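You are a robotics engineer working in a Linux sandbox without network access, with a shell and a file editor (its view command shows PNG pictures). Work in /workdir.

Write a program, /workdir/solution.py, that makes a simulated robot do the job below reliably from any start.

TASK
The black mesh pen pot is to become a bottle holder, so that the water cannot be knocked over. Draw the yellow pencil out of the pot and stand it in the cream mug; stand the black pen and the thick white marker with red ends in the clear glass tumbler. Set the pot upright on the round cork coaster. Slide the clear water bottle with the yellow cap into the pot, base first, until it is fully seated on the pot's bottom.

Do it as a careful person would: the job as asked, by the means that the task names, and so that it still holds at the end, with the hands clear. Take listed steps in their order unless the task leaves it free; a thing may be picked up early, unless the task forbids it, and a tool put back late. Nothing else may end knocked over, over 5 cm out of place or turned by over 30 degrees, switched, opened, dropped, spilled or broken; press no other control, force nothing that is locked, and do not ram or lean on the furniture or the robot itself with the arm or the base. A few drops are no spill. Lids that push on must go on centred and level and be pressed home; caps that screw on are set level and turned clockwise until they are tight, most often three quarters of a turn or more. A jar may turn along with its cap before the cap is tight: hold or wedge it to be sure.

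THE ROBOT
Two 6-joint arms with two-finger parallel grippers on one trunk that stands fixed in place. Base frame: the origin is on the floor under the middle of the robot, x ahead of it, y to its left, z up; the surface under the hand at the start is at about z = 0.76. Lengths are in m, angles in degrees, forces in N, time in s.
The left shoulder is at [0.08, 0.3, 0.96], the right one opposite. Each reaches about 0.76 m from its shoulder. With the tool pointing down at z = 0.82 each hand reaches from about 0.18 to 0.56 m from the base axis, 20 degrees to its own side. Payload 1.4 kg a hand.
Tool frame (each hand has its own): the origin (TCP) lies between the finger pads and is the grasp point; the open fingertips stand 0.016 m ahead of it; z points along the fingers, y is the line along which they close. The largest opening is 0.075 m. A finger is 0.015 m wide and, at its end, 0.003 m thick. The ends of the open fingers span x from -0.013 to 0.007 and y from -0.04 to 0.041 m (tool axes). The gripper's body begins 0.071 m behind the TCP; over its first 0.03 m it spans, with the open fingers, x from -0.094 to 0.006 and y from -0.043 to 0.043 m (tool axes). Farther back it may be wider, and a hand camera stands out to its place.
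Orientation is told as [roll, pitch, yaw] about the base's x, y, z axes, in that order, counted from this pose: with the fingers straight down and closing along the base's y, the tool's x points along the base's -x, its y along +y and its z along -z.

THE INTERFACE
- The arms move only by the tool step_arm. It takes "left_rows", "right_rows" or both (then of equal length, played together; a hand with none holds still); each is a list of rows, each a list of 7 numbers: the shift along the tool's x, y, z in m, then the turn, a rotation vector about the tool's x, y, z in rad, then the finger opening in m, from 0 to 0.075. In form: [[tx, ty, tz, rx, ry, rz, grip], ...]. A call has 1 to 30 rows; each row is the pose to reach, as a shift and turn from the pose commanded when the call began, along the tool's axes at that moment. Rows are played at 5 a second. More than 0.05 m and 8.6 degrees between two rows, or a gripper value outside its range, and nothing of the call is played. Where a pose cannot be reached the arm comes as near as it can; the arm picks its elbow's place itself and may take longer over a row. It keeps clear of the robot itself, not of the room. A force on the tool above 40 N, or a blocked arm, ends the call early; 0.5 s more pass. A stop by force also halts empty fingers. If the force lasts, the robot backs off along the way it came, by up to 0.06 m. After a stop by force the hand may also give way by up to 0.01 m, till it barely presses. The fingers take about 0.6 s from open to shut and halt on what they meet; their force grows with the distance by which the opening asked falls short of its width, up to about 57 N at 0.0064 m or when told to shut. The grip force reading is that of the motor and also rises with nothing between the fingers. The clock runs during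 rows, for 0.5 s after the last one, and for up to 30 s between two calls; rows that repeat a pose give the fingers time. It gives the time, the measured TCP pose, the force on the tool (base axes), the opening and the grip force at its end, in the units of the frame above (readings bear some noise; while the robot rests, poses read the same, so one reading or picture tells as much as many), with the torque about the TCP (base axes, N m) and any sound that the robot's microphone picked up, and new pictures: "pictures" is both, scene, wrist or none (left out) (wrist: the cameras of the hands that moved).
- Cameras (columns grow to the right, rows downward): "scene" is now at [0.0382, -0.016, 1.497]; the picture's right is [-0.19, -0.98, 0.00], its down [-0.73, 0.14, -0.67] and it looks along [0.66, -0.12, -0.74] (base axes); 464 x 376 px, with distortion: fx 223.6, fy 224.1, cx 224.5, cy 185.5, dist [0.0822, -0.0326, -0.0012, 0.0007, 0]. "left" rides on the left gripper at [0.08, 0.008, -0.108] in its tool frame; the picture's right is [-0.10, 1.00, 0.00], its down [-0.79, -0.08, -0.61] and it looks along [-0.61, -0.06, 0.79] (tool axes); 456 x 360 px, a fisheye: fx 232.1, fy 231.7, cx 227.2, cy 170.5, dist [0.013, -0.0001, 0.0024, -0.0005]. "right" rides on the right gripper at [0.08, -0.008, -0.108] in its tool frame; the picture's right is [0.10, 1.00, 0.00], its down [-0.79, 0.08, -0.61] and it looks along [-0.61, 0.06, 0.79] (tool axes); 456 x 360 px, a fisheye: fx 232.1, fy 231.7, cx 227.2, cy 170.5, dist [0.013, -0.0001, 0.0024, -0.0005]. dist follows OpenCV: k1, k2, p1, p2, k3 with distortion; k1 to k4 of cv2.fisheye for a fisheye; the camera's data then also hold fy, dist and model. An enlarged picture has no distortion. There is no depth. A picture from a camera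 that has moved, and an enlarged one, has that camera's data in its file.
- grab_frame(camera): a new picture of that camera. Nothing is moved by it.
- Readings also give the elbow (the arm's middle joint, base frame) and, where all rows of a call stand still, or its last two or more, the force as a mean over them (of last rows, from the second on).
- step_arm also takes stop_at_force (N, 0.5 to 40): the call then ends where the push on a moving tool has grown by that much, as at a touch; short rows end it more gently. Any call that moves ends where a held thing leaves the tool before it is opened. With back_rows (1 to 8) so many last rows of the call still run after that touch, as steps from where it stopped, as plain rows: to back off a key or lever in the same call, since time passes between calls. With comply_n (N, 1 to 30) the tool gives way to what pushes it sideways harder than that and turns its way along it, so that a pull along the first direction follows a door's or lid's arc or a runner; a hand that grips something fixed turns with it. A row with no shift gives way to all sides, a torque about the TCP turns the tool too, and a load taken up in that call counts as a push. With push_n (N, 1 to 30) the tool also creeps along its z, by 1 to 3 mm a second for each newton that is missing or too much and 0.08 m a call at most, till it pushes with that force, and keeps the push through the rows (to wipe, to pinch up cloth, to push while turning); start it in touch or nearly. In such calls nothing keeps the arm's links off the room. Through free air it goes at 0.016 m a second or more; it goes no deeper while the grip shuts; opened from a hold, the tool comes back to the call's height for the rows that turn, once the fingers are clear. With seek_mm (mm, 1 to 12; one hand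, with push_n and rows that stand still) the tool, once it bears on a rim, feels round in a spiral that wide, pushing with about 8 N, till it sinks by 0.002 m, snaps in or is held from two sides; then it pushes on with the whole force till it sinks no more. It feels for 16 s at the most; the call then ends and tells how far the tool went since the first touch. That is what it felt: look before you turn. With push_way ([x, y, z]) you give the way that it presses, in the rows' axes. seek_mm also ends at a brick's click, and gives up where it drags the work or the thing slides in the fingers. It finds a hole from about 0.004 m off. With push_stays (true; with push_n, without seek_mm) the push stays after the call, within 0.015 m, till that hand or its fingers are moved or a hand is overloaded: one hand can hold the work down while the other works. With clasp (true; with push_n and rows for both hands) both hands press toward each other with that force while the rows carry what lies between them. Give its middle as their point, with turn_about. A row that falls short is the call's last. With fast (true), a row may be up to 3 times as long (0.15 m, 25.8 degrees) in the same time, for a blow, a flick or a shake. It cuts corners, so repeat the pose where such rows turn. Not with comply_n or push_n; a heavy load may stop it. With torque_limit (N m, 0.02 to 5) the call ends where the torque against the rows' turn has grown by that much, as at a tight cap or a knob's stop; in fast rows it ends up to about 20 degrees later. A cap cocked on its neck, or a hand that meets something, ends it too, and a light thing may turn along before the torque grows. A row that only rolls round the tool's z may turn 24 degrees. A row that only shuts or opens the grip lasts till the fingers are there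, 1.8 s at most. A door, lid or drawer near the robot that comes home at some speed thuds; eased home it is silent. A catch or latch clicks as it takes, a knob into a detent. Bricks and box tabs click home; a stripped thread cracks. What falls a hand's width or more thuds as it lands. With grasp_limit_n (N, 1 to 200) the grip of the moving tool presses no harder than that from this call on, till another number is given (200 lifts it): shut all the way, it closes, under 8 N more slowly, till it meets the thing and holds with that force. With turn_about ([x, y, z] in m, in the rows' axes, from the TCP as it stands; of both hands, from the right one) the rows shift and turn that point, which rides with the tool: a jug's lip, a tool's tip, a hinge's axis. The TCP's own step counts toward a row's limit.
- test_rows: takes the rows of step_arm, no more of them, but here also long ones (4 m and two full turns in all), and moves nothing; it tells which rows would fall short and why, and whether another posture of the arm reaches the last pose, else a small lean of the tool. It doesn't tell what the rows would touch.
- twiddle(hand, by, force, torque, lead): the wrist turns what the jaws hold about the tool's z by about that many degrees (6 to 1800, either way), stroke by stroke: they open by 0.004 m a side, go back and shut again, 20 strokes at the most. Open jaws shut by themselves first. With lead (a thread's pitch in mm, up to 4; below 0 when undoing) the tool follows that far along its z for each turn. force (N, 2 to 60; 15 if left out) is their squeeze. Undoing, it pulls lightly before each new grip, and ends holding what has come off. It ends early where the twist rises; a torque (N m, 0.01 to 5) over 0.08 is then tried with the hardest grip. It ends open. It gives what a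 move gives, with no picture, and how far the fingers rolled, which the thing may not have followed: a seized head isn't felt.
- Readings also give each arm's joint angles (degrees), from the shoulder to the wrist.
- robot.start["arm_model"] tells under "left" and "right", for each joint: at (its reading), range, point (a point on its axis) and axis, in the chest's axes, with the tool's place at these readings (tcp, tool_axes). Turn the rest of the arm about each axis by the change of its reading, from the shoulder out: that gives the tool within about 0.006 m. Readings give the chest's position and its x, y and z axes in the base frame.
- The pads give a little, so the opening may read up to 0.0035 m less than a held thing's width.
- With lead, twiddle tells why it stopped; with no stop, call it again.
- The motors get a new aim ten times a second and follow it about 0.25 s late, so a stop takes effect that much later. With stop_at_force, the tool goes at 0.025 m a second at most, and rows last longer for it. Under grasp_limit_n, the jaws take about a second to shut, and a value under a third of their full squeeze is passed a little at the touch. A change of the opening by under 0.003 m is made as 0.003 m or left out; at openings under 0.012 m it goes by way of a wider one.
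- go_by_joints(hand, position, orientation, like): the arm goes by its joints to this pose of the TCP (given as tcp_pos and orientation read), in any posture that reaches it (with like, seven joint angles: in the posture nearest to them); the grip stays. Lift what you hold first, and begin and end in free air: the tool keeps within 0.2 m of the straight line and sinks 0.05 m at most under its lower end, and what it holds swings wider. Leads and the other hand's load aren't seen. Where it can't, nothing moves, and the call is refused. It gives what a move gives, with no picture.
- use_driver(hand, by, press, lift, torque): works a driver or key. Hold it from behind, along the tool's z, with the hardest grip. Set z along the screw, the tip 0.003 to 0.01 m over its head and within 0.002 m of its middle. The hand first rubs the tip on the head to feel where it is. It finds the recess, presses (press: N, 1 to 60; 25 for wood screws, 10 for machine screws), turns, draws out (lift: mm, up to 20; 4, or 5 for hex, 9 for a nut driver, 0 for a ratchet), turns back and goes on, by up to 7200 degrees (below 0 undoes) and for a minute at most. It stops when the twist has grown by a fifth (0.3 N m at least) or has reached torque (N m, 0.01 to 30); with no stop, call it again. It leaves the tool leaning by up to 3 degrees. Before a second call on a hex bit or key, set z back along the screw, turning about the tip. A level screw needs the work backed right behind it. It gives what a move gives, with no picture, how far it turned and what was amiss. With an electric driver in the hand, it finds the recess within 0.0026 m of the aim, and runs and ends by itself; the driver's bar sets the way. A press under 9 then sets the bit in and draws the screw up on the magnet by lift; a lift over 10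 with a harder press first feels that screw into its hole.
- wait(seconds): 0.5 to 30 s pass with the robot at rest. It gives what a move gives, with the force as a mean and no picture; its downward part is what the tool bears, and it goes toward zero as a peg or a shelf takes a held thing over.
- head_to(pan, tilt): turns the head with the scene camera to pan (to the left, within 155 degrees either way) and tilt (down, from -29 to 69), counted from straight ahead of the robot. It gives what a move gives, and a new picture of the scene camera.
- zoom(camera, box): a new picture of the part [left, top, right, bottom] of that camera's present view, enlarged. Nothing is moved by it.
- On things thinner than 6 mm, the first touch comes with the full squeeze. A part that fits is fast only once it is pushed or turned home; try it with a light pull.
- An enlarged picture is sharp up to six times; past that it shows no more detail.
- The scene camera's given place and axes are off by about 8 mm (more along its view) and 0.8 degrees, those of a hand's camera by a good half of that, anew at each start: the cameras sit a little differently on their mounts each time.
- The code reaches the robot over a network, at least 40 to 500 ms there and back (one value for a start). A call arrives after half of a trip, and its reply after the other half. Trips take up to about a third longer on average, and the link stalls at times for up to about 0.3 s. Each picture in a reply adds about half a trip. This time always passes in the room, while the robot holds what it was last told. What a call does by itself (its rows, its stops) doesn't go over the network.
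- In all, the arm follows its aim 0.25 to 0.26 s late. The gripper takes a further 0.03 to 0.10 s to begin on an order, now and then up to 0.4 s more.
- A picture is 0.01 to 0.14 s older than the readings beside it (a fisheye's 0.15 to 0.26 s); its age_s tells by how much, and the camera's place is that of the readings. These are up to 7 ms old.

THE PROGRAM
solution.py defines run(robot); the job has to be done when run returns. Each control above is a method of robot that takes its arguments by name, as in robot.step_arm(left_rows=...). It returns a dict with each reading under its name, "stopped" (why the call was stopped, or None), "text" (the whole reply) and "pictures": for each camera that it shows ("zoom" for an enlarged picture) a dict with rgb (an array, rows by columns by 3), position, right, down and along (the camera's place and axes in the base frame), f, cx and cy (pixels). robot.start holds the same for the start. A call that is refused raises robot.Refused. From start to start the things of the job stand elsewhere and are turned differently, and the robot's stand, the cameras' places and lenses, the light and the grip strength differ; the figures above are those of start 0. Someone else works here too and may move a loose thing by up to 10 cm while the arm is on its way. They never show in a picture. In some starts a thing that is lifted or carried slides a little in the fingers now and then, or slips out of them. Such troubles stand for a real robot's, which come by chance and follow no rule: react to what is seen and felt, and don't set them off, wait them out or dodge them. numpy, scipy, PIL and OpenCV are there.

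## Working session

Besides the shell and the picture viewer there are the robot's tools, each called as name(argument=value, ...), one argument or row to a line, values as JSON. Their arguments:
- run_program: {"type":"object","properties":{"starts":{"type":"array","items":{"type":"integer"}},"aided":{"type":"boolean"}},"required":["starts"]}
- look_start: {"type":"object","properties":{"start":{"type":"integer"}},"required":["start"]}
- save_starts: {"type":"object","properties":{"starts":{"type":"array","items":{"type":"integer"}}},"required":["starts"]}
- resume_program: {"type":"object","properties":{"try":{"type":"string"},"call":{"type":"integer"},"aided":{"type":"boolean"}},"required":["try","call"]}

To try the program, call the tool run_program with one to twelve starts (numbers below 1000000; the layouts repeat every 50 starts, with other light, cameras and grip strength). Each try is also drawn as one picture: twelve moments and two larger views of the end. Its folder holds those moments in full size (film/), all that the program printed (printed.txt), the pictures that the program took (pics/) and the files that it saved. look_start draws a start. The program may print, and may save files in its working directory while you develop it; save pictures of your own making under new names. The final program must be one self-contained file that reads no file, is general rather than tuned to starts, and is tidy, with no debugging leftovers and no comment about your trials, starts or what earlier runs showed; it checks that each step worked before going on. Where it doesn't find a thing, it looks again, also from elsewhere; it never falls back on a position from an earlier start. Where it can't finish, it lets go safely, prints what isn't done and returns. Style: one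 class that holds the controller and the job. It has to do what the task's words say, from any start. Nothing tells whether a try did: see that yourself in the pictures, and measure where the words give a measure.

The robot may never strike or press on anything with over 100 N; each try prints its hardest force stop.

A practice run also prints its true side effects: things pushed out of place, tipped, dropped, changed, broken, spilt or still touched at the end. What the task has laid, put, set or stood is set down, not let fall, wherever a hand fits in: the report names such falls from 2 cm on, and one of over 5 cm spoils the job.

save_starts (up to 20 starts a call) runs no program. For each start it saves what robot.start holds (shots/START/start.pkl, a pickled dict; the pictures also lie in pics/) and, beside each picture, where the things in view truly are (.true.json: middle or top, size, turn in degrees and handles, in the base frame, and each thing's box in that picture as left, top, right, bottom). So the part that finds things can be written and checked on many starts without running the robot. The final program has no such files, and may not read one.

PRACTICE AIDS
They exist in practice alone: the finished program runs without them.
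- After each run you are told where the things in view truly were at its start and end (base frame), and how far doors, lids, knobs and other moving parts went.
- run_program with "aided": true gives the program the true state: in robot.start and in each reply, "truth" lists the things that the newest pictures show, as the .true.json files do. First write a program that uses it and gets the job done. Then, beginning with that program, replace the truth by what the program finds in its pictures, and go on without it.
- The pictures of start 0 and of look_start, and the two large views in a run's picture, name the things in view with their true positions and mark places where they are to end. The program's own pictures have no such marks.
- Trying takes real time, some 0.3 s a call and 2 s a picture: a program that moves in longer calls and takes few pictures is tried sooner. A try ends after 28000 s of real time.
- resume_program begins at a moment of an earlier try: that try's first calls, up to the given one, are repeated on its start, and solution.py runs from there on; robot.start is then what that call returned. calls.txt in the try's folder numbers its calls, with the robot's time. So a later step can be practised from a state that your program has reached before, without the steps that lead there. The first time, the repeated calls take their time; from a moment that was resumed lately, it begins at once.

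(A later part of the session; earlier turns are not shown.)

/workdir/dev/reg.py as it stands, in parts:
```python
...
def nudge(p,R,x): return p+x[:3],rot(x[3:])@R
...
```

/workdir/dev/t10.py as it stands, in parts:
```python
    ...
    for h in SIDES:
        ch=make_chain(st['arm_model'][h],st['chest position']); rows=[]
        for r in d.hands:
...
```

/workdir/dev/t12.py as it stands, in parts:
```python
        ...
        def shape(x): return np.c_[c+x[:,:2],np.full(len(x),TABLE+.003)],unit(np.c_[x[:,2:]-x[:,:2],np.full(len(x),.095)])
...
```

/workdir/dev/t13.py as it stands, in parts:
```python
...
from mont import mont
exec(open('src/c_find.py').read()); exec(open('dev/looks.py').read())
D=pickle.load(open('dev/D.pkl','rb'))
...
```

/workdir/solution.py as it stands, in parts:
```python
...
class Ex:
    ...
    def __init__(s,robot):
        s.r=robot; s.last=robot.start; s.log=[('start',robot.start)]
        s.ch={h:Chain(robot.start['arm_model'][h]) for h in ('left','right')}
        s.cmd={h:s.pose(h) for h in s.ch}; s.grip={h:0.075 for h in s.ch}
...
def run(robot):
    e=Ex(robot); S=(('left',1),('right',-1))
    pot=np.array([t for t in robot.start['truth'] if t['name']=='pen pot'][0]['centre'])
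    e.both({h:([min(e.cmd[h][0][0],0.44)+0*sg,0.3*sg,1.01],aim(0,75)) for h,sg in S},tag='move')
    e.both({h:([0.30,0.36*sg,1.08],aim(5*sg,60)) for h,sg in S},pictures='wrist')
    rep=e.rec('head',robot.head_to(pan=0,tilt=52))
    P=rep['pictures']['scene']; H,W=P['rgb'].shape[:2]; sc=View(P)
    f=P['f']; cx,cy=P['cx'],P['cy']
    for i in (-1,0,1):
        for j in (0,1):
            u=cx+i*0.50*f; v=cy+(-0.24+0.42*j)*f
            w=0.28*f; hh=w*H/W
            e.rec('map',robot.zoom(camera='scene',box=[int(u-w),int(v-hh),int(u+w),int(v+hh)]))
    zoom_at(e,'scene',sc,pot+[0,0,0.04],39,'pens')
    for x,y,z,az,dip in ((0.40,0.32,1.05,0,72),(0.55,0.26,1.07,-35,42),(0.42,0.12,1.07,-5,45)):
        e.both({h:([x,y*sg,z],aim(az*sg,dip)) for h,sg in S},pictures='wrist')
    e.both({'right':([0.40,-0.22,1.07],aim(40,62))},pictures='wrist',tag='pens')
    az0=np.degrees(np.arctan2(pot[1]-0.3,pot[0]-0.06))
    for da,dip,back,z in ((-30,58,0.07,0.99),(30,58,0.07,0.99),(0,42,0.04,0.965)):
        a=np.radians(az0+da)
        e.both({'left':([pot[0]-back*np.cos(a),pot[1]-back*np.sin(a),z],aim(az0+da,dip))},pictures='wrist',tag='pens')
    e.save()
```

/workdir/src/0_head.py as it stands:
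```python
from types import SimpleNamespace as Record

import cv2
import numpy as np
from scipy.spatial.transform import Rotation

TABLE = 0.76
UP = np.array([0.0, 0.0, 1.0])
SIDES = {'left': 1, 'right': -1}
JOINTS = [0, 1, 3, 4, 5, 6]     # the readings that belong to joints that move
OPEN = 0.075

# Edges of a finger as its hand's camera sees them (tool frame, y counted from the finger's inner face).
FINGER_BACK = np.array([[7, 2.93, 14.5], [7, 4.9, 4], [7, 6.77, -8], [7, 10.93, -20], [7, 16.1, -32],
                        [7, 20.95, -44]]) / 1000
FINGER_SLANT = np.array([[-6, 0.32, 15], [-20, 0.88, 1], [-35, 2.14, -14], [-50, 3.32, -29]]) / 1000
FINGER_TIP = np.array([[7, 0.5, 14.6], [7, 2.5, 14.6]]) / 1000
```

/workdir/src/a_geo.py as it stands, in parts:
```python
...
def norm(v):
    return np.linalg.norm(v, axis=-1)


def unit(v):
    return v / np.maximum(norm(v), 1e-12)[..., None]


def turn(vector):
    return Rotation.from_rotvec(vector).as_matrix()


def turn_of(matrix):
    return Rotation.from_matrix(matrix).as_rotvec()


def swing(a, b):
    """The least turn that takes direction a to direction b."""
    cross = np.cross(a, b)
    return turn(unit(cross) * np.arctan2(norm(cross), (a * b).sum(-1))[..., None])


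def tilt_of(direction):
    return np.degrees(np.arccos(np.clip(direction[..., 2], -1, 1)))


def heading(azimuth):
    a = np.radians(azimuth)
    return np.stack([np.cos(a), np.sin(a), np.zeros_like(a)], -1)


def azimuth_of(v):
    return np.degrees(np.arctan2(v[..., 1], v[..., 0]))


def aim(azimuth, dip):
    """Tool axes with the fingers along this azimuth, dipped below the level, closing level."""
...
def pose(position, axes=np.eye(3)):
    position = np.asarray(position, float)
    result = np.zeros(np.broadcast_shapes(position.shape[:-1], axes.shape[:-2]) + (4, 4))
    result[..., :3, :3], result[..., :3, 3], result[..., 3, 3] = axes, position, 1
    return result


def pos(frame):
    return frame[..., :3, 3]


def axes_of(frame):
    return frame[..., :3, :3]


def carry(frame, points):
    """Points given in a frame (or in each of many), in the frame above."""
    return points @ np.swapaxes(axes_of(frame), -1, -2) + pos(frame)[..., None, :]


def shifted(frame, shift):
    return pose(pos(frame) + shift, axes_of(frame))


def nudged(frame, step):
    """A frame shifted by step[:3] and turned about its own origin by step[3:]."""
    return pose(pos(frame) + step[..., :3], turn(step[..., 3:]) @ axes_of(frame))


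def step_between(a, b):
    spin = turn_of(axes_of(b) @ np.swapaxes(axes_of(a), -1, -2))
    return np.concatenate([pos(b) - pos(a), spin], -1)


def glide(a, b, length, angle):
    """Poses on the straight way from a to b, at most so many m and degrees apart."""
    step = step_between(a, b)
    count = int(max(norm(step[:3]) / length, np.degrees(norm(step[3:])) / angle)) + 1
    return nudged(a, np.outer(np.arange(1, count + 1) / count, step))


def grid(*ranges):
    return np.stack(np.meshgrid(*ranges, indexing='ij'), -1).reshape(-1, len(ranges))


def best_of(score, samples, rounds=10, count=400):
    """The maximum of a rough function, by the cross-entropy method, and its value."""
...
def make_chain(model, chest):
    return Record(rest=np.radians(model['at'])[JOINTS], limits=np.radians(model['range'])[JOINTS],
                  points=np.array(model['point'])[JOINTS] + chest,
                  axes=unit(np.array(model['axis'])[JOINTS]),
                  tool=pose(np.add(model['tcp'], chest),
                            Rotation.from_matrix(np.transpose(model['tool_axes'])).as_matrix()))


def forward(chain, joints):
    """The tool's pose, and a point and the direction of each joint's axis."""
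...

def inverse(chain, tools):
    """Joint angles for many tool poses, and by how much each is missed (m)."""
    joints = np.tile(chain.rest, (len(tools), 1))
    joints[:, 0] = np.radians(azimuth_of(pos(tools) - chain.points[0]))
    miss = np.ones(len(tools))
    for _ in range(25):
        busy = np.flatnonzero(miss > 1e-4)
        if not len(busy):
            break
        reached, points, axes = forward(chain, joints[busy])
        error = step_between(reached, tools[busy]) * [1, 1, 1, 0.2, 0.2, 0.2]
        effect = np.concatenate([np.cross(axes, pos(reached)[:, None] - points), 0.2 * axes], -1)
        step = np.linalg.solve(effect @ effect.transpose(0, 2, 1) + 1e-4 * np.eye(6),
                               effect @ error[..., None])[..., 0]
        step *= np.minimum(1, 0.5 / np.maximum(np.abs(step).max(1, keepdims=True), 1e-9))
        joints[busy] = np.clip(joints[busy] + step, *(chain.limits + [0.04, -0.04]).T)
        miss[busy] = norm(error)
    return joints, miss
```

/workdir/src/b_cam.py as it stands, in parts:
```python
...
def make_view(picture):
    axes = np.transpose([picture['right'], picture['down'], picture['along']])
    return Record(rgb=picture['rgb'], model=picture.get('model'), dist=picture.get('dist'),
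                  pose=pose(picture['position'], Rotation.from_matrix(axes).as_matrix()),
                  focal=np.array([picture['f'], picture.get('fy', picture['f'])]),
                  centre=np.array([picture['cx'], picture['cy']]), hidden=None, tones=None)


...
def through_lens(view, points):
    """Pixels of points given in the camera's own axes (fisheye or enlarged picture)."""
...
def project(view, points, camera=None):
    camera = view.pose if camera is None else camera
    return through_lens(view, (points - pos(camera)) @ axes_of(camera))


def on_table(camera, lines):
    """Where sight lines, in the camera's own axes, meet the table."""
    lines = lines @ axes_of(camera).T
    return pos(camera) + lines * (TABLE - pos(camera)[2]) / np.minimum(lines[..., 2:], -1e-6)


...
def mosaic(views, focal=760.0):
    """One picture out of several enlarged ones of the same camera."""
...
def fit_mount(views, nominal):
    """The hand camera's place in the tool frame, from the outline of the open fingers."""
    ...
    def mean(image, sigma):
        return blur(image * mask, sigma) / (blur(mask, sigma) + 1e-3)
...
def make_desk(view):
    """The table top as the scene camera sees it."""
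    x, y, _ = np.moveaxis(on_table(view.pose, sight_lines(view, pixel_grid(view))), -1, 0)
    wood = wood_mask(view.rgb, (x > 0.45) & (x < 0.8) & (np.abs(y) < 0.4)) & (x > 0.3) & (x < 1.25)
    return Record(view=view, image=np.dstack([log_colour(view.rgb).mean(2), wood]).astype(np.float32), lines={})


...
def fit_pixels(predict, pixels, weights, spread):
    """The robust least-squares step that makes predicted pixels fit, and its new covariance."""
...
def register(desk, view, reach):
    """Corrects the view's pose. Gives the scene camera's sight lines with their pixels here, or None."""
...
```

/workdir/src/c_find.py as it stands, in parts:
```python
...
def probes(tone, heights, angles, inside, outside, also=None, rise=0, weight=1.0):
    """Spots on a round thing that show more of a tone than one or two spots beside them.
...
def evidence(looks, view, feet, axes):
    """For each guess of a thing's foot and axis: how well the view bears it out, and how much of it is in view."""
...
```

View /workdir/view/a.png

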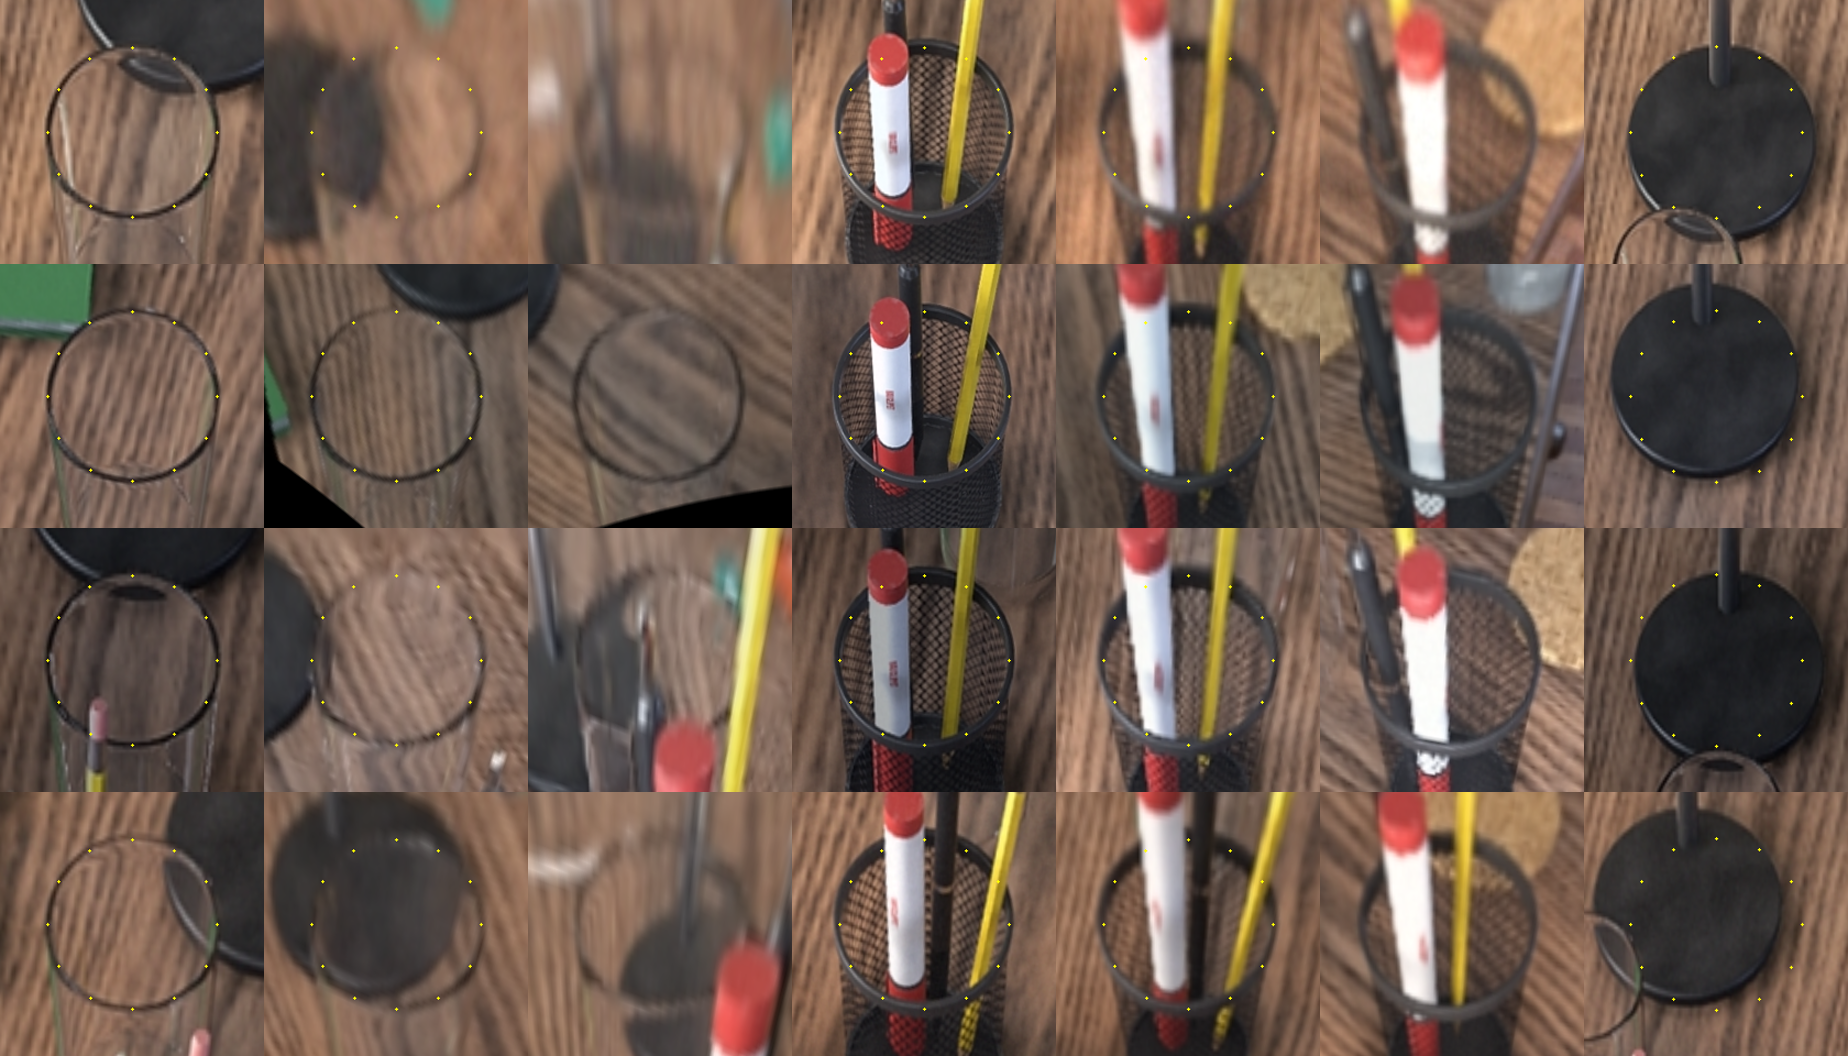

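```bash
cd /workdir; python3 - <<'E'
s=open('src/a_geo.py').read()
s=s.replace('''def inverse(chain, tools):
    """Joint angles for many tool poses, and by how much each is missed (m)."""
    joints = np.tile(chain.rest, (len(tools), 1))
    joints[:, 0] = np.radians(azimuth_of(pos(tools) - chain.points[0]))
    miss = np.ones(len(tools))
    for _ in range(25):
''','''def inverse(chain, tools, start=None):
    """Joint angles for many tool poses, and by how much each is missed (m)."""
    joints = np.tile(chain.rest, (len(tools), 1)) if start is None else start.copy()
    if start is None:
        joints[:, 0] = np.radians(azimuth_of(pos(tools) - 0.15 * axes_of(tools)[..., 2] - chain.points[0]))
    miss = np.ones(len(tools))
    for _ in range(16):
''')
s+='''

def fault_effects(chain, joints, load):
    """How each fault of an arm (see FAULT_SPREAD) shifts and turns the true tool away from its reading."""
    tool, points, axes = forward(chain, joints)
    tcp = pos(tool)[..., None, :]
    world = np.broadcast_to(np.eye(3), axes_of(tool).shape)

    def about(axis, point):
        return np.concatenate([np.cross(axis, tcp - point), axis], -1)

    def along(shift):
        return np.concatenate([shift, np.zeros_like(shift)], -1)
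    moment = HAND_WEIGHT * (carry(tool, HAND_MIDDLE) - points) + load * (tcp - points)
    torque = (axes * np.cross(UP, moment)).sum(-1, keepdims=True)
    return np.concatenate([along(world), about(world, tcp),
                           about(axes, points), about(axes, points) * torque,
                           along(world), about(world, points[..., :1, :]),
                           about(np.swapaxes(axes_of(tool), -1, -2), tcp),
                           along(np.diff(points[..., 1:4, :], axis=-2))], -2)


# ---------------------------------------------------------------- shapes

def hand_parts(opening):
    """The gripper's convex parts, each as spheres (x, y, z, radius) in the tool frame."""
    finger = np.array([(x, opening * 500 + thick / 2, z, thick / 2) for z, thick, count in FINGER_SLICES
                       for x in np.linspace(7 - thick / 2, z - 21 + 0.7 * thick, count)])
    plate = [(x, y, -83, 12) for x in np.linspace(-5, -83, 5) for y in np.linspace(-1, 1, 5) * max(36, opening * 500 + 20)]
    body = [(-44, 0, -120, 36), (-44, 0, -155, 36), (-44, 0, -190, 40), (-105, 0, -190, 44), (-44, 0, -240, 56)]
    camera = [(20, 0, -110, 12), (42, 0, -114, 12), (64, 0, -118, 12), (86, 6, -119, 22), (86, -6, -119, 22)]
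    return [np.array(part) / 1000 for part in (finger, finger * [1, -1, 1, 1], plate, body, camera)]


def arm_parts(chain, joints, tools, opening):
    """The parts of gripper and arm as spheres in the base frame."""
    def spheres(centres, radii):
        return np.concatenate([centres, np.broadcast_to(radii, centres.shape[:-1] + (1,))], -1)
    points = forward(chain, joints)[1]
    return ([spheres(carry(tools, part[:, :3]), part[:, 3:]) for part in hand_parts(opening)]
            + [spheres(np.linspace(points[..., i, :], points[..., i + 1, :], 6, axis=-2), 0.05) for i in (1, 2)])


def thing_spheres(kind):
    """Spheres that outline a thing in its own frame."""
    spheres = []
    for low, high, radius, half in kind.tubes:
        size = min(half, 6)
        around = [0] if radius + half < 10 else range(0, 360, 30)
        for height, angle in grid(np.linspace(low + size, high - size, int((high - low) / 14) + 2), around):
            spheres.append((*((radius + half - size) * heading(angle) * (len(around) > 1) + height * UP),
                            size if len(around) > 1 else half))
    return np.array(spheres) / 1000


def thing_gap(kind, frame, spheres):
    """The least distance from sets of spheres to a thing."""
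    local = (spheres[..., :3] - pos(frame)) @ axes_of(frame)
    out, height, gap = np.hypot(local[..., 0], local[..., 1]), local[..., 2], np.inf
    for low, high, radius, half in np.array(kind.tubes) / 1000:
        radial, axial = np.abs(out - radius) - half, np.maximum(low - height, height - high)
        outside = np.hypot(np.maximum(radial, 0), np.maximum(axial, 0))
        gap = np.minimum(gap, outside + np.minimum(np.maximum(radial, axial), 0) - spheres[..., 3])
    return gap.min(-1)


def upright(foot, axis=UP):
    """The frame of a round thing."""
    return pose(foot, swing(UP, np.asarray(axis)))
'''
open('src/a_geo.py','w').write(s)
s=open('src/0_head.py').read()
s+='''# A finger in slices: z and thickness in mm, and spheres across it.
FINGER_SLICES = [(14.5, 3, 3), (9, 4, 4), (3, 5, 5), (-4, 6.5, 5), (-12, 8.5, 5), (-22, 12, 5), (-34, 17, 4),
                 (-48, 23, 4), (-58, 27, 3)]
HAND_WEIGHT, HAND_MIDDLE = 8.0, np.array([[-0.04, 0.0, -0.11]])

# How far an arm's faults may go (m, rad), in the order of fault_effects: what only holds near one posture,
# joint offsets, give per N m, the shoulder's place and lean, the tool's twist, the links' lengths.
FAULT_SPREAD = np.r_[[0.0008] * 3, [0.002] * 3,
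                     np.radians([0.3, 0.3, 0.6, 2.2, 1.5, 2.0]), np.radians([0, 0.1, 0.15, 1.2, 1.2, 1.2]),
                     [0.010, 0.004, 0.003], np.radians([0.5, 0.5, 0]), np.radians([0.3] * 3), [0.008] * 2]
SCENE_SPREAD = np.array([0.005] * 3 + [0.01] * 3)
'''
open('src/0_head.py','w').write(s)
s=open('src/c_find.py').read()
s+='''

def support(name, views, frames):
    """Evidence and share in view, summed over views."""
    return sum(evidence(KINDS[name].looks, view, pos(frames), axes_of(frames)[..., 2]) for view in views)


def best_fit(name, views, place, guesses, rounds=8):
    """The best borne-out frame of a thing. place turns guesses into frames and a penalty for each."""
    def score(some):
        frames, penalty = place(some)
        return support(name, views, frames)[0] - penalty
    frames = place(best_of(score, guesses, rounds, 60 * guesses.shape[1])[0][None])[0]
    return frames[0], quality(name, views, frames[0])


def quality(name, views, frame):
    """How well a thing is seen at a place, as a multiple of what makes it sure."""
    found, seen = support(name, views, frame[None])[:, 0]
    return found / max(seen, 0.6) / KINDS[name].sure


def hide_robot(view, parts, distance):
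    """Marks the pixels that parts of the robot cover, as far as these are nearer than distance."""
    mask = np.zeros(view.rgb.shape[:2], np.uint8) if view.hidden is None else view.hidden.astype(np.uint8)
    for part in parts:
        local = (part[:, :3] - pos(view.pose)) @ axes_of(view.pose)
        near = (norm(local) < distance) & (local[:, 2] > part[:, 3] + 0.005) & (norm(local) > 0.05)
        if near.any():
            outline = local[near, None] + (part[near, 3, None, None] + 0.001) * heading(np.arange(0, 360, 30))
            pixels = np.clip(through_lens(view, outline), -9000, 9000).reshape(-1, 2).astype(np.int32)
            cv2.fillConvexPoly(mask, cv2.convexHull(pixels), 1)
    view.hidden = mask > 0


ROUND, NEAR, FAR, FLANKS = range(0, 360, 15), range(-75, 76, 15), range(105, 256, 15), (90, 270)

# What is known of each thing, in mm. tubes: its walls (from, to, radius, half the thickness); looks: see
# probes; sure: the evidence that counts as found; floor and bore: its inside; width: the opening on it.
KINDS = {
    'stand': Record(
        tubes=[(0, 15, 0, 65), (0, 300, 45, 12), (235, 305, 0, 70)], sure=0.45,
        looks=[probes('black', 10, ROUND, 60, 68), probes('black', 10, ROUND, 40, 75)]),
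    'coaster': Record(
        tubes=[(0, 6, 0, 50)], sure=0.3, floor=6,
        looks=[probes('cork', 5, ROUND, 47.5, 52.5, weight=2), probes('cork', 5, ROUND, 44, 58)]),
    'mug': Record(
        tubes=[(0, 95, 37, 2), (15, 85, 58, 20)], sure=0.45, floor=10, bore=34,
        looks=[probes('pale', 94.5, FAR, 37, 40), probes('light', 94.5, NEAR, 36.5, 33),
               probes('pale', range(15, 91, 15), FLANKS, 37, 41), probes('pale', 2, NEAR, 35, 41, weight=0.5)]),
    'pot': Record(
        tubes=[(0, 98, 38, 2)], sure=0.3, floor=3, bore=36, width=3, weight=1.0,
        looks=[probes('dark', 96, range(75, 286, 10), 38, 43, 33, weight=2), probes('dark', 2, NEAR, 38, 42),
               probes('dark', 2, NEAR, 25, 48), probes('dark', range(10, 86, 15), FLANKS, 36, 42)]),
    'bottle': Record(
        tubes=[(0, 135, 0, 32), (135, 165, 0, 27), (165, 216, 0, 18)], sure=0.42, width=64, weight=4.0,
        looks=[probes('yellow', range(197, 213, 5), FLANKS, 14, 18), probes('yellow', 215, FAR, 14, 18, weight=0.7),
               probes('yellow', 198, NEAR, 16, 16, rise=-7, weight=0.5),
               probes('cool', range(62, 103, 10), FLANKS, 30, 34.5),
               probes('pale', range(62, 103, 10), FLANKS, 30, 34.5, weight=0.5),
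               probes('cool', (10, 22, 34, 46, 120), FLANKS, 27, 35, weight=0.5)]),
    'tumbler': Record(
        tubes=[(0, 92, 38, 2)], sure=0.13, floor=15, bore=35,
        looks=[probes('dark', 91, range(0, 360, 10), 38.5, 41, 36)]),
    'pencil': Record(
        tubes=[(0, 172, 0, 4)], sure=0.25, width=8, weight=0.0,
        looks=[probes('yellow', range(30, 150, 9), FLANKS, 2, 6, -6, weight=4),
               probes('yellow', 145, 0, 2, 2, rise=8, weight=0.5), probes('pink', 167, FLANKS, 1.5, 6, weight=0.4),
               probes('pink', 169, 0, 0, 0, rise=9, weight=0.4)]),
    'marker': Record(
        tubes=[(0, 135, 0, 9.5)], sure=0.4, width=18, weight=0.0,
        looks=[probes('white', range(55, 124, 8), FLANKS, 6, 11, weight=2.5),
               probes('red', (10, 22, 34), FLANKS, 6.5, 12, -12), probes('red', 132, FLANKS, 6, 11, -11, weight=0.7),
               probes('red', 135, 180, 6, 11, weight=0.5), probes('red', 132, 0, 8, 8, rise=-9, weight=0.5),
               probes('red', 39, 0, 9, 9, rise=12, weight=0.3)]),
    'pen': Record(
        tubes=[(0, 142, 0, 5.5)], sure=0.35, width=10, weight=0.0,
        looks=[probes('black', range(25, 95, 12), FLANKS, 2.5, 7.5, -7.5, weight=1.5),
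               probes('black', range(98, 132, 6), FLANKS, 2.5, 7.5, -7.5, weight=3),
               probes('black', 129, 0, 0, 0, rise=16, weight=0.5)]),
}
STANDING = ('stand', 'coaster', 'mug', 'pot', 'bottle', 'tumbler')
PENS = ('pencil', 'marker', 'pen')
HOLDERS = ('pot', 'mug', 'tumbler')
# The job's steps in their order: what is to go where.
STEPS = [{'pencil': 'mug'}, {'pen': 'tumbler', 'marker': 'tumbler'}, {'pot': 'coaster'}, {'bottle': 'pot'}]


def length_of(name):
    return KINDS[name].tubes[-1][1] / 1000


def radius_of(name):
    return sum(KINDS[name].tubes[0][2:]) / 1000


def grips_for(name):
    """Ways to hold a thing: the tool's pose in the thing's frame, and how little each is liked."""
    if name == 'pot':
        side, dip = grid((-1, 1), (25, 35, 45, 55, 65)).T
        slope, depth = np.radians(dip), np.interp(dip, (25, 50), (0.015, 0.022))
        corner = np.c_[(depth / np.tan(slope) - 0.012 * np.sin(slope)) / 2, 0.037 * side, length_of(name) - depth]
        return pose(corner - aim(0, dip) @ [0.007, 0, 0.016], aim(0, dip)), ((dip - 50) / 20) ** 2
    if name == 'bottle':
        dip = np.array([8, 14, 20, 25])
        return pose([0.003, 0, 0.116], aim(0, dip)), ((dip - 22) / 10) ** 2
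    dip, short = grid((12, 22, 32, 42, 52, 62), (0.003, 0.007)).T
    height = length_of(name) - {'pencil': 0.028, 'pen': 0.021, 'marker': 0.016}[name]
    return pose(height * UP - np.outer(short, heading(0)), aim(0, dip)), ((dip - 40) / 20) ** 2 + 200 * short
'''
open('src/c_find.py','w').write(s)
E
cat > src/d_job.py <<'E'


class BottleHolderJob:
    """Controls the robot and does the job."""

    def __init__(self, robot):
        self.robot = robot
        self.arms = {}
        for index, hand in enumerate(SIDES):
            self.arms[hand] = Record(
                chain=make_chain(robot.start['arm_model'][hand], robot.start['chest position']),
                faults=6 + len(FAULT_SPREAD) * index + np.arange(len(FAULT_SPREAD)),
                opening=OPEN, lead=np.zeros(6), held=None, in_hand=None, learnt_at=None)
        self.take_readings(robot.start)
        for arm in self.arms.values():
            arm.command = arm.reading
        # The scene camera's error and both arms' faults, as a Kalman filter knows them.
        self.belief = np.zeros(6 + 2 * len(FAULT_SPREAD))
        self.doubt = np.diag(np.r_[SCENE_SPREAD, FAULT_SPREAD, FAULT_SPREAD] ** 2)
        self.desk = self.scene = None
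        self.things = {}    # name: frame, for what has been seen and is not in a hand

    # ------------------------------------------------------------ moving

    def take_readings(self, reply):
        for hand, arm in self.arms.items():
            spin = Rotation.from_euler('xyz', reply[f'{hand}_orientation'], degrees=True).as_matrix()
            arm.reading = pose(reply[f'{hand}_tcp_pos'], spin @ aim(0, 90))
            arm.joints = np.radians(reply[f'{hand}_joint angles'])[JOINTS]
            arm.gap = reply[f'{hand}_finger_gap']

    def fault_effects(self, hand, joints):
        arm = self.arms[hand]
        return fault_effects(arm.chain, joints, KINDS[arm.held].weight if arm.held else 0.0)

    def tool(self, hand):
        """Where the tool truly is."""
        arm = self.arms[hand]
        return nudged(arm.reading, self.belief[arm.faults] @ self.fault_effects(hand, arm.joints))

    def solve(self, hand, tools):
        """For true tool poses: the readings that go with them, the joint angles, and which are in reach."""
        arm = self.arms[hand]
        joints, _ = inverse(arm.chain, tools)
        readings = nudged(tools, -self.belief[arm.faults] @ self.fault_effects(hand, joints))
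        joints, miss = inverse(arm.chain, readings, joints)
        corners = forward(arm.chain, joints)[1][:, 1:4]
        slack = norm(np.diff(corners, axis=1)).sum(1) - norm(corners[:, 2] - corners[:, 0])
        return readings, joints, (miss < 5e-4) & (slack > 0.006)

    def play(self, hand, commands, **options):
        """Sends poses as rows. A call that is stopped is a setback."""
        arm = self.arms[hand]
        for first in range(0, len(commands), 30):
            part = commands[first:first + 30]
            steps = np.linalg.inv(arm.command) @ part
            rows = np.c_[pos(steps), turn_of(axes_of(steps)), np.full(len(part), arm.opening)]
            reply = self.robot.step_arm(**{f'{hand}_rows': rows.tolist()}, **options)
            self.take_readings(reply)
            arm.command = nudged(arm.reading, arm.lead) if reply['stopped'] else part[-1]
            if reply['stopped']:
                raise RuntimeError(f"the {hand} arm was stopped: {reply['stopped']}")

    def follow(self, hand, waypoints, pace=0.03):
        """Goes through true tool poses on straight lines, at most pace m a row."""
        arm = self.arms[hand]
        commands = [arm.command]
        for goal in nudged(self.solve(hand, np.array(waypoints))[0], arm.lead):
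            commands += [*glide(commands[-1], goal, pace, min(6, 250 * pace)), goal]
        self.play(hand, np.array(commands[1:]))

    def settle(self, hand, goal, tolerance=0.0012):
        """Leads the command on until the soft joints have brought the tool to its goal."""
        arm = self.arms[hand]
        for _ in range(4):
            error = step_between(self.tool(hand), goal)
            if norm(error[:3]) < tolerance and norm(error[3:]) < 6 * tolerance:
                return
            wanted = self.solve(hand, goal[None])[0][0]
            arm.lead = np.clip(step_between(wanted, arm.command) + 0.8 * error, *np.outer((-1, 1), [0.03] * 3 + [0.1] * 3))
            self.follow(hand, [goal], 0.01)

    def set_fingers(self, hand, opening, force=30):
        arm = self.arms[hand]
        arm.opening = opening
        self.play(hand, np.array([arm.command] * 3), grasp_limit_n=force)

    # ------------------------------------------------------------ planning

    def parts(self, hand):
        arm = self.arms[hand]
        return arm_parts(arm.chain, arm.joints, self.tool(hand), arm.gap)

    def gaps(self, hand, tools, opening, load=None, apart=()):
        """For tool poses: the gaps to the table and to each thing, all below zero where out of reach.

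        load: spheres of a held thing in the tool frame, which may touch the table and the things in apart.
        """
        flat = tools.reshape(-1, 4, 4)
        _, joints, reachable = self.solve(hand, flat)
        gaps = np.full((len(flat), len(self.things) + 1), -1.0)
        if reachable.any():
            flat = flat[reachable]
            bare = loaded = np.concatenate(arm_parts(self.arms[hand].chain, joints[reachable], flat, opening), 1)
            if load is not None:
                held = np.concatenate([carry(flat, load[:, :3]), np.tile(load[:, 3:], (len(flat), 1, 1))], -1)
                loaded = np.concatenate([bare, held], 1)
            lowest = bare if apart else loaded
            gaps[reachable] = np.transpose(
                [(lowest[..., 2] - lowest[..., 3]).min(1) - TABLE]
                + [thing_gap(KINDS[name], frame, bare if name in apart else loaded)
                   for name, frame in self.things.items()])
        return gaps.reshape(*tools.shape[:-2], -1)

    def crowding(self, gaps, room=0.012):
        """The cost of coming near things along a way (the last axis but one); pens yield to a nudge."""
        least = gaps.min(-2)
        allowed = np.array([0.002] + [-0.004 if name in PENS else -0.0005 for name in self.things])
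        return ((np.maximum(room - least, 0) / 0.004) ** 2).sum(-1) + np.where((least < allowed).any(-1), 1e3, 0) \
            + np.where(least.min(-1) < -0.5, 1e5, 0)

    def load_of(self, name, in_hand):
        spheres = thing_spheres(KINDS[name])
        return np.c_[carry(in_hand, spheres[:, :3]), spheres[:, 3]]

    def travel(self, hand, goal):
        """Goes to a pose by the cheapest of some ways over and around the things."""
        arm, start = self.arms[hand], self.tool(hand)
        load = self.load_of(arm.held, arm.in_hand) if arm.held else None

        def raised(tool, level, back):
            inward = unit((arm.chain.points[0] - pos(tool)) * [1, 1, 0])
            return shifted(tool, max(level - pos(tool)[2], 0) * UP + back * inward)
        ways = [[goal]]
        middle = nudged(start, step_between(start, goal) / 2)
        for level, back in grid((0, 0.95, 0.99, 1.03, 1.07, 1.11), (0, 0.05, 0.11)):
            ways += [[raised(start, level, back), raised(goal, level, back), goal],
                     [raised(start, level, back), goal], [raised(goal, level, back), goal],
                     [raised(middle, level, back), goal], [raised(middle, level, -back), goal]]
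        tracks = [np.concatenate([glide(a, b, 0.015, 6) for a, b in zip([start] + way, way)]) for way in ways]
        gaps = np.split(self.gaps(hand, np.concatenate(tracks), max(arm.gap, arm.opening), load),
                        np.cumsum([len(track) for track in tracks])[:-1])
        costs = [self.crowding(gap[1:] if len(gap) > 1 else gap, 0.02) + self.crowding(gap[:, None], 0.03).clip(0, 60).sum() / 20
                 + 0.3 * len(gap) for gap in gaps]
        if min(costs) > 1e3:
            raise RuntimeError(f'no free way for the {hand} arm')
        arm.lead = arm.lead / 2
        self.follow(hand, ways[int(np.argmin(costs))], 0.02 if arm.held else 0.03)

    def ways_round(self, hand, frames, grips):
        """Tool poses for each grip, turned round the axis of each frame, with their indices and awkwardness."""
        which, grip, spin = grid(range(len(frames)), range(len(grips)), range(0, 360, 8)).T
        tools = frames[which] @ pose(np.zeros(3), turn(np.outer(np.radians(spin), UP))) @ grips[grip]
        outward = unit((pos(tools) - self.arms[hand].chain.points[0]) * [1, 1, 0])
        sideways = np.degrees(np.arcsin((axes_of(tools)[..., 2] * np.cross(UP, outward)).sum(-1)))
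        keep = (np.abs(sideways) < 55) & ((axes_of(tools)[..., 2] * outward).sum(-1) > -0.1)
        return tools[keep], which[keep], grip[keep], (sideways[keep] / 25) ** 2

    def stand_off(self, name, tools):
        """The poses from which a thing is approached, and to which the hand withdraws."""
        back, up = (0.07, 0.015) if name == 'bottle' else (0.035, 0.035)
        return shifted(tools, up * UP - back * axes_of(tools)[..., 2])

    def approach_gaps(self, hand, name, tools, opening):
        step = pos(self.stand_off(name, tools)) - pos(tools)
        return self.gaps(hand, np.stack([shifted(tools, share * step) for share in (0, 0.15, 0.4, 1)], 1), opening)

    def opening_for(self, name):
        return min(OPEN, KINDS[name].width / 1000 + (0.022 if name in ('pot', 'pencil') else 0.013))

    def depth_in(self, holder):
        """How far a thing has to rise to be well clear of what it stands in."""
        return 0.025 if holder not in HOLDERS else length_of(holder) - KINDS[holder].floor / 1000 + 0.018

    def seats(self, name, holder):
        """The frames in which a thing may be left in or on a holder, and how little each is liked."""
        floor = pos(self.things[holder]) + KINDS[holder].floor / 1000 * UP
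        if name not in PENS:
            return upright(floor)[None], np.zeros(1)
        lean, way = grid((9, 20), range(0, 360, 45)).T
        depth, slope = length_of(holder) - KINDS[holder].floor / 1000, np.tan(np.radians(lean))
        out = KINDS[holder].bore / 1000 - radius_of(name) - 0.005 - depth * slope
        return (upright(floor + out[:, None] * heading(way) + 0.003 * UP, unit(slope[:, None] * heading(way) + UP)),
                (lean - 9) / 4)

    def placings(self, hand, name, holder, grips):
        """Tool poses that set a thing down, the grip that each goes with, and their costs."""
        seats, dislike = self.seats(name, holder)
        tools, seat, grip, cost = self.ways_round(hand, seats, grips)
        cost += dislike[seat]
        fine = self.solve(hand, shifted(tools, self.depth_in(holder) * UP))[2]
        tools, grip, cost = tools[fine], grip[fine], cost[fine]
        for index in set(grip):
            mine = np.flatnonzero(grip == index)
            way = np.stack([shifted(tools[mine], share * self.depth_in(holder) * UP) for share in (0, 0.5, 1)], 1)
            gaps = np.concatenate([self.gaps(hand, way, KINDS[name].width / 1000, self.load_of(name, np.linalg.inv(grips[index])), (holder, 'coaster')),
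                                   self.approach_gaps(hand, name, tools[mine], self.opening_for(name))], 1)
            cost[mine] += self.crowding(gaps, 0.02)
        return tools, grip, cost

    def plan_pick(self, name, holder, hands):
        """The best hand and grip to take a thing, such that it can also be set down."""
        best = Record(cost=np.inf)
        grips, dislike = grips_for(name)
        for hand in hands:
            frame = self.things.pop(name)
            _, grip, cost = self.placings(hand, name, holder, grips)
            self.things[name] = frame
            later = np.array([cost[grip == index].min(initial=1e5) for index in range(len(grips))])
            plan = self.plan_grasp(hand, name, grips, dislike + later)
            best = plan if plan.cost < best.cost else best
        return best

    def plan_grasp(self, hand, name, grips, extra):
        tools, _, grip, cost = self.ways_round(hand, self.things[name][None], grips)
        lifted = shifted(tools, self.depth_in(self.holder_of(name)) * UP)
        cost += extra[grip] + np.where(self.solve(hand, lifted)[2], 0, 1e5)
        cost += self.crowding(self.approach_gaps(hand, name, tools, self.opening_for(name)))
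        best = cost.argmin()
        return Record(name=name, hand=hand, tool=tools[best], cost=cost[best], grips=grips, extra=extra, grip=grip[best])

    # ------------------------------------------------------------ looking

    def post(self, hand, point):
        """The pose, out of the way, from which a hand watches a point."""
        place = np.array([0.31, 0.34 * SIDES[hand], 1.09])
        return pose(place, aim(np.clip(azimuth_of(point - place + [0.08, 0, 0]), -50, 50), 48))

    def learn(self, hand, view, reach):
        """Finds a hand camera's true place by the table's grain, and from that the arm's faults."""
        arm = self.arms[hand]
        effects, reading = self.fault_effects(hand, arm.joints), arm.reading
        view.pose = self.tool(hand) @ arm.mount
        match = register(self.desk, view, reach)
        if match is None:
            return False
        local = arm.faults[:6]
        fade = np.ones(len(self.belief))
        fade[local] = 0 if arm.learnt_at is None else np.exp(-norm(arm.joints - arm.learnt_at) / 0.6)
        belief, doubt = self.belief * fade, self.doubt * np.outer(fade, fade)
        doubt[local, local] += (1 - 0.95 * fade[local] ** 2) * FAULT_SPREAD[:6] ** 2

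        def predict(step):
            state = belief + step
            camera = nudged(reading, state[arm.faults] @ effects) @ arm.mount
            return project(view, on_table(nudged(self.scene.pose, state[:6]), match[0]), camera)
        step, doubt = fit_pixels(predict, match[1], match[2], doubt)
        if step[local] @ (step[local] / FAULT_SPREAD[:6] ** 2) > 60:
            return False
        self.belief, self.doubt, arm.learnt_at = belief + step, doubt, arm.joints
        self.desk.view.pose = nudged(self.scene.pose, self.belief[:6])
        return True

    def scene_mosaic(self):
        (f, _), (cx, cy), (height, width) = self.scene.focal, self.scene.centre, self.scene.rgb.shape[:2]
        half = 0.28 * f * np.array([1, height / width])
        middles = grid((cx - 0.5 * f, cx, cx + 0.5 * f), (cy - 0.24 * f, cy + 0.18 * f))
        return mosaic([self.enlarged('scene', middle, half) for middle in middles])

    def enlarged(self, camera, middle, half):
        box = [int(n) for n in (*(middle - half), *(middle + half))]
        return make_view(self.robot.zoom(camera=camera, box=box)['pictures']['zoom'])

    def calibrate(self):
        """Shows both hand cameras the table from some poses, and works out where cameras and tools truly are."""
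        shots = {hand: [] for hand in SIDES}
        for hand, side in SIDES.items():
            self.follow(hand, [pose([min(pos(self.arms[hand].reading)[0], 0.44), 0.3 * side, 1.02], aim(0, 75))])
        for x, y, z, azimuth, dip in CALIBRATION_POSES:
            for hand, side in SIDES.items():
                self.follow(hand, [pose([x, y * side, z], aim(azimuth * side, dip))], 0.035)
                view = make_view(self.robot.grab_frame(camera=hand)['pictures'][hand])
                shots[hand].append((view, self.arms[hand].reading, self.arms[hand].joints))
        reply = self.robot.head_to(pan=0, tilt=52)
        self.scene = make_view(reply['pictures']['scene'])
        self.desk = make_desk(self.scene_mosaic())
        for hand, arm in self.arms.items():
            arm.nominal = np.linalg.inv(shots[hand][0][1]) @ shots[hand][0][0].pose
            views = [make_view(self.robot.start['pictures'][hand])] + [shot[0] for shot in shots[hand]]
            arm.mount = fit_mount(views, arm.nominal)
        for index in np.roll(range(len(CALIBRATION_POSES)), 1):
            for hand, arm in self.arms.items():
                view, arm.reading, arm.joints = shots[hand][index]
                self.learn(hand, view, 36 if arm.learnt_at is None else 16)
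        self.take_readings(reply)
        self.doubt[:6], self.doubt[:, :6] = 0, 0
        if any(arm.learnt_at is None for arm in self.arms.values()):
            raise RuntimeError("a hand's camera could not be matched to the table")

    def close_up(self, camera, point, radius):
        """An enlarged view of the room round a point, or None if the camera does not face it."""
        if camera == 'scene':
            whole, given, true = self.desk.view, self.scene.pose, self.desk.view.pose
            whole = Record(**{**vars(self.scene), 'pose': true})
        else:
            arm = self.arms[camera]
            whole = make_view(self.robot.grab_frame(camera=camera)['pictures'][camera])
            given = whole.pose
            if norm(arm.joints - arm.learnt_at) > 0.01:
                self.learn(camera, whole, 8)
            true = whole.pose = self.tool(camera) @ arm.mount
        size, distance = np.array(whole.rgb.shape[1::-1]), norm(point - pos(true))
        half = np.clip(whole.focal[0] * np.arctan(radius / distance), size[0] / 12, size[1] / 2.6)
        middle = project(whole, point)
        if np.any(np.abs(middle - size / 2) > size / 2 + half / 2):
            return None
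        view = self.enlarged(camera, np.clip(middle, half, size - half - 1), half)
        view.pose = true @ np.linalg.inv(given) @ view.pose
        hide_robot(view, self.parts('left') + self.parts('right'), distance + 0.02)
        return view

    def look(self, point, radius=0.13):
        views = [self.close_up(camera, point, radius) for camera in (*SIDES, 'scene')]
        return [view for view in views if view is not None]

    def holder_of(self, name):
        """What a thing stands in or on, if anything."""
        frame = self.things.get(name)
        if frame is None or tilt_of(axes_of(frame)[:, 2]) > 60:
            return None
        for holder in HOLDERS if name in PENS else {'pot': ['coaster'], 'bottle': ['pot']}.get(name, []):
            if holder in self.things and norm((pos(frame) - pos(self.things[holder]))[:2]) < radius_of(holder):
                return holder
        return None

    def find_standing(self, name, views, spots):
        """The best place for an upright thing among spots on the table, or on what it is to stand on."""
        base = {'pot': 'coaster', 'bottle': 'pot'}.get(name)
        rivals = [other for other in STANDING[:STANDING.index(name)] if other in self.things and other != 'coaster']

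        def place(spots):
            feet, penalty = np.c_[spots, np.full(len(spots), TABLE)], np.zeros(len(spots))
            if base in self.things:
                on_base = norm(spots - pos(self.things[base])[:2]) < radius_of(base)
                feet[on_base, 2] = pos(self.things[base])[2] + KINDS[base].floor / 1000
            for other in rivals:
                if other != base and name != 'coaster':
                    penalty += 9 * (norm(spots - pos(self.things[other])[:2]) < radius_of(name) + radius_of(other) - 0.015)
            return pose(feet), penalty
        return best_fit(name, views, place, spots, 4)

    def find_inside(self, name, holder, views):
        """The best place for a pen that stands in a holder."""
        floor = pos(self.things[holder]) + KINDS[holder].floor / 1000 * UP
        depth, room = length_of(holder) - KINDS[holder].floor / 1000, KINDS[holder].bore / 1000 - radius_of(name)
        others = [self.things[other] for other in PENS[:PENS.index(name)] if other in self.things]

        def place(guesses):
            foot, rim = guesses[:, :3], np.c_[guesses[:, 3:], np.full(len(guesses), depth)]
            penalty = (100 * np.maximum(norm(foot[:, :2]) - room - 0.004, 0) + 0.02 * (foot[:, 2] / 0.003) ** 2
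                       + 100 * np.maximum(norm(rim[:, :2]) - room - 0.003, 0))
            return upright(floor + foot, unit(rim - foot)), penalty
        guesses = np.random.default_rng(0).uniform(-1, 1, (20000, 5)) * [room, room, 0.002, room, room] * 1.05
        return best_fit(name, views, place, guesses[place(guesses)[1] < 0.05], 10)

    def find_held(self, hand, views):
        """Measures how a thing sits in the fingers, where it may have slid or swung."""
        arm, tool = self.arms[hand], self.tool(hand)
        spread = np.array([0.007, 0.0015, 0.007, 0.025, 0.1, 0.025])

        def place(steps):
            return (tool @ pose(steps[:, :3], turn(steps[:, 3:])) @ arm.in_hand,
                    0.01 * ((steps / spread) ** 2).sum(1))
        noise = np.random.default_rng(0).standard_normal((9000, 6)) * spread
        frame, seen = best_fit(arm.held, views, place, noise * np.repeat([0.3, 1, 2], 3000)[:, None], 14)
        if seen >= 1:
            arm.in_hand = np.linalg.inv(tool) @ frame
        return seen

    def take_stock(self):
        """With both hands out of the way, finds all things afresh."""
        middle = np.array([0.55, 0.05, 0.85])
        for hand in SIDES:
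            if norm(pos(self.tool(hand)) - pos(self.post(hand, middle))) > 0.04 or self.arms[hand].opening < OPEN:
                self.travel(hand, self.post(hand, middle))
                self.set_fingers(hand, OPEN)
        scene = self.scene_mosaic()
        scene.pose = self.desk.view.pose
        hide_robot(scene, self.parts('left') + self.parts('right'), 1.0)
        self.things = {}
        spots = grid(np.arange(0.28, 0.92, 0.0025), np.arange(-0.5, 0.55, 0.0025))
        for name in STANDING:
            frame, seen = self.find_standing(name, [scene], spots)
            if seen >= 1:
                self.things[name] = frame
        holders = [holder for holder in HOLDERS if holder in self.things]
        middle = np.mean([pos(self.things[holder]) for holder in holders] or [middle], 0) + 0.09 * UP
        views = [scene] + [view for view in (self.close_up(hand, middle, 0.24) for hand in SIDES) if view]
        for name in PENS:
            frame, seen = max((self.find_inside(name, holder, views) for holder in holders), key=lambda fit: fit[1])
            if seen >= 1:
                self.things[name] = frame

    def check_round(self, point, needed):
        """Looks closely round a point and updates the things there. Gives the views."""
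        views = self.look(point)
        inside = {name: self.holder_of(name) for name in PENS if name in self.things}
        near = grid(*[np.arange(-0.125, 0.126, 0.0025)] * 2)
        for name in STANDING:
            if name in self.things and name != 'stand' and (name in needed or norm((pos(self.things[name]) - point)[:2]) < 0.16):
                frame, seen = self.find_standing(name, views, pos(self.things[name])[:2] + near)
                if seen >= 1:
                    self.things[name] = frame
                elif name in needed:
                    raise RuntimeError(f'the {name} is not where it was')
        for name, holder in inside.items():
            if holder in needed:
                frame, seen = self.find_inside(name, holder, views)
                if seen >= 1:
                    self.things[name] = frame
                elif name in needed:
                    raise RuntimeError(f'the {name} is not where it was')
        return views

    # ------------------------------------------------------------ the job

    def pick(self, plan):
        name, hand = plan.name, plan.hand
        arm, source = self.arms[hand], self.holder_of(plan.name)
        other, = set(SIDES) - {hand}
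        self.travel(other, self.post(other, pos(self.things[name])))
        self.set_fingers(hand, self.opening_for(name))
        for _ in range(4):
            start = self.stand_off(name, plan.tool)
            self.travel(hand, start)
            self.settle(hand, start, 0.003)
            self.check_round(pos(self.things[name]) + 0.1 * UP, (name, source))
            plan = self.plan_grasp(hand, name, plan.grips, plan.extra + 2.0 * (np.arange(len(plan.grips)) != plan.grip))
            if plan.cost > 1e3:
                raise RuntimeError(f'no room to take the {name}')
            change = step_between(start, self.stand_off(name, plan.tool))
            if norm(change[:3]) < 0.015 and norm(change[3:]) < 0.3:
                break
        else:
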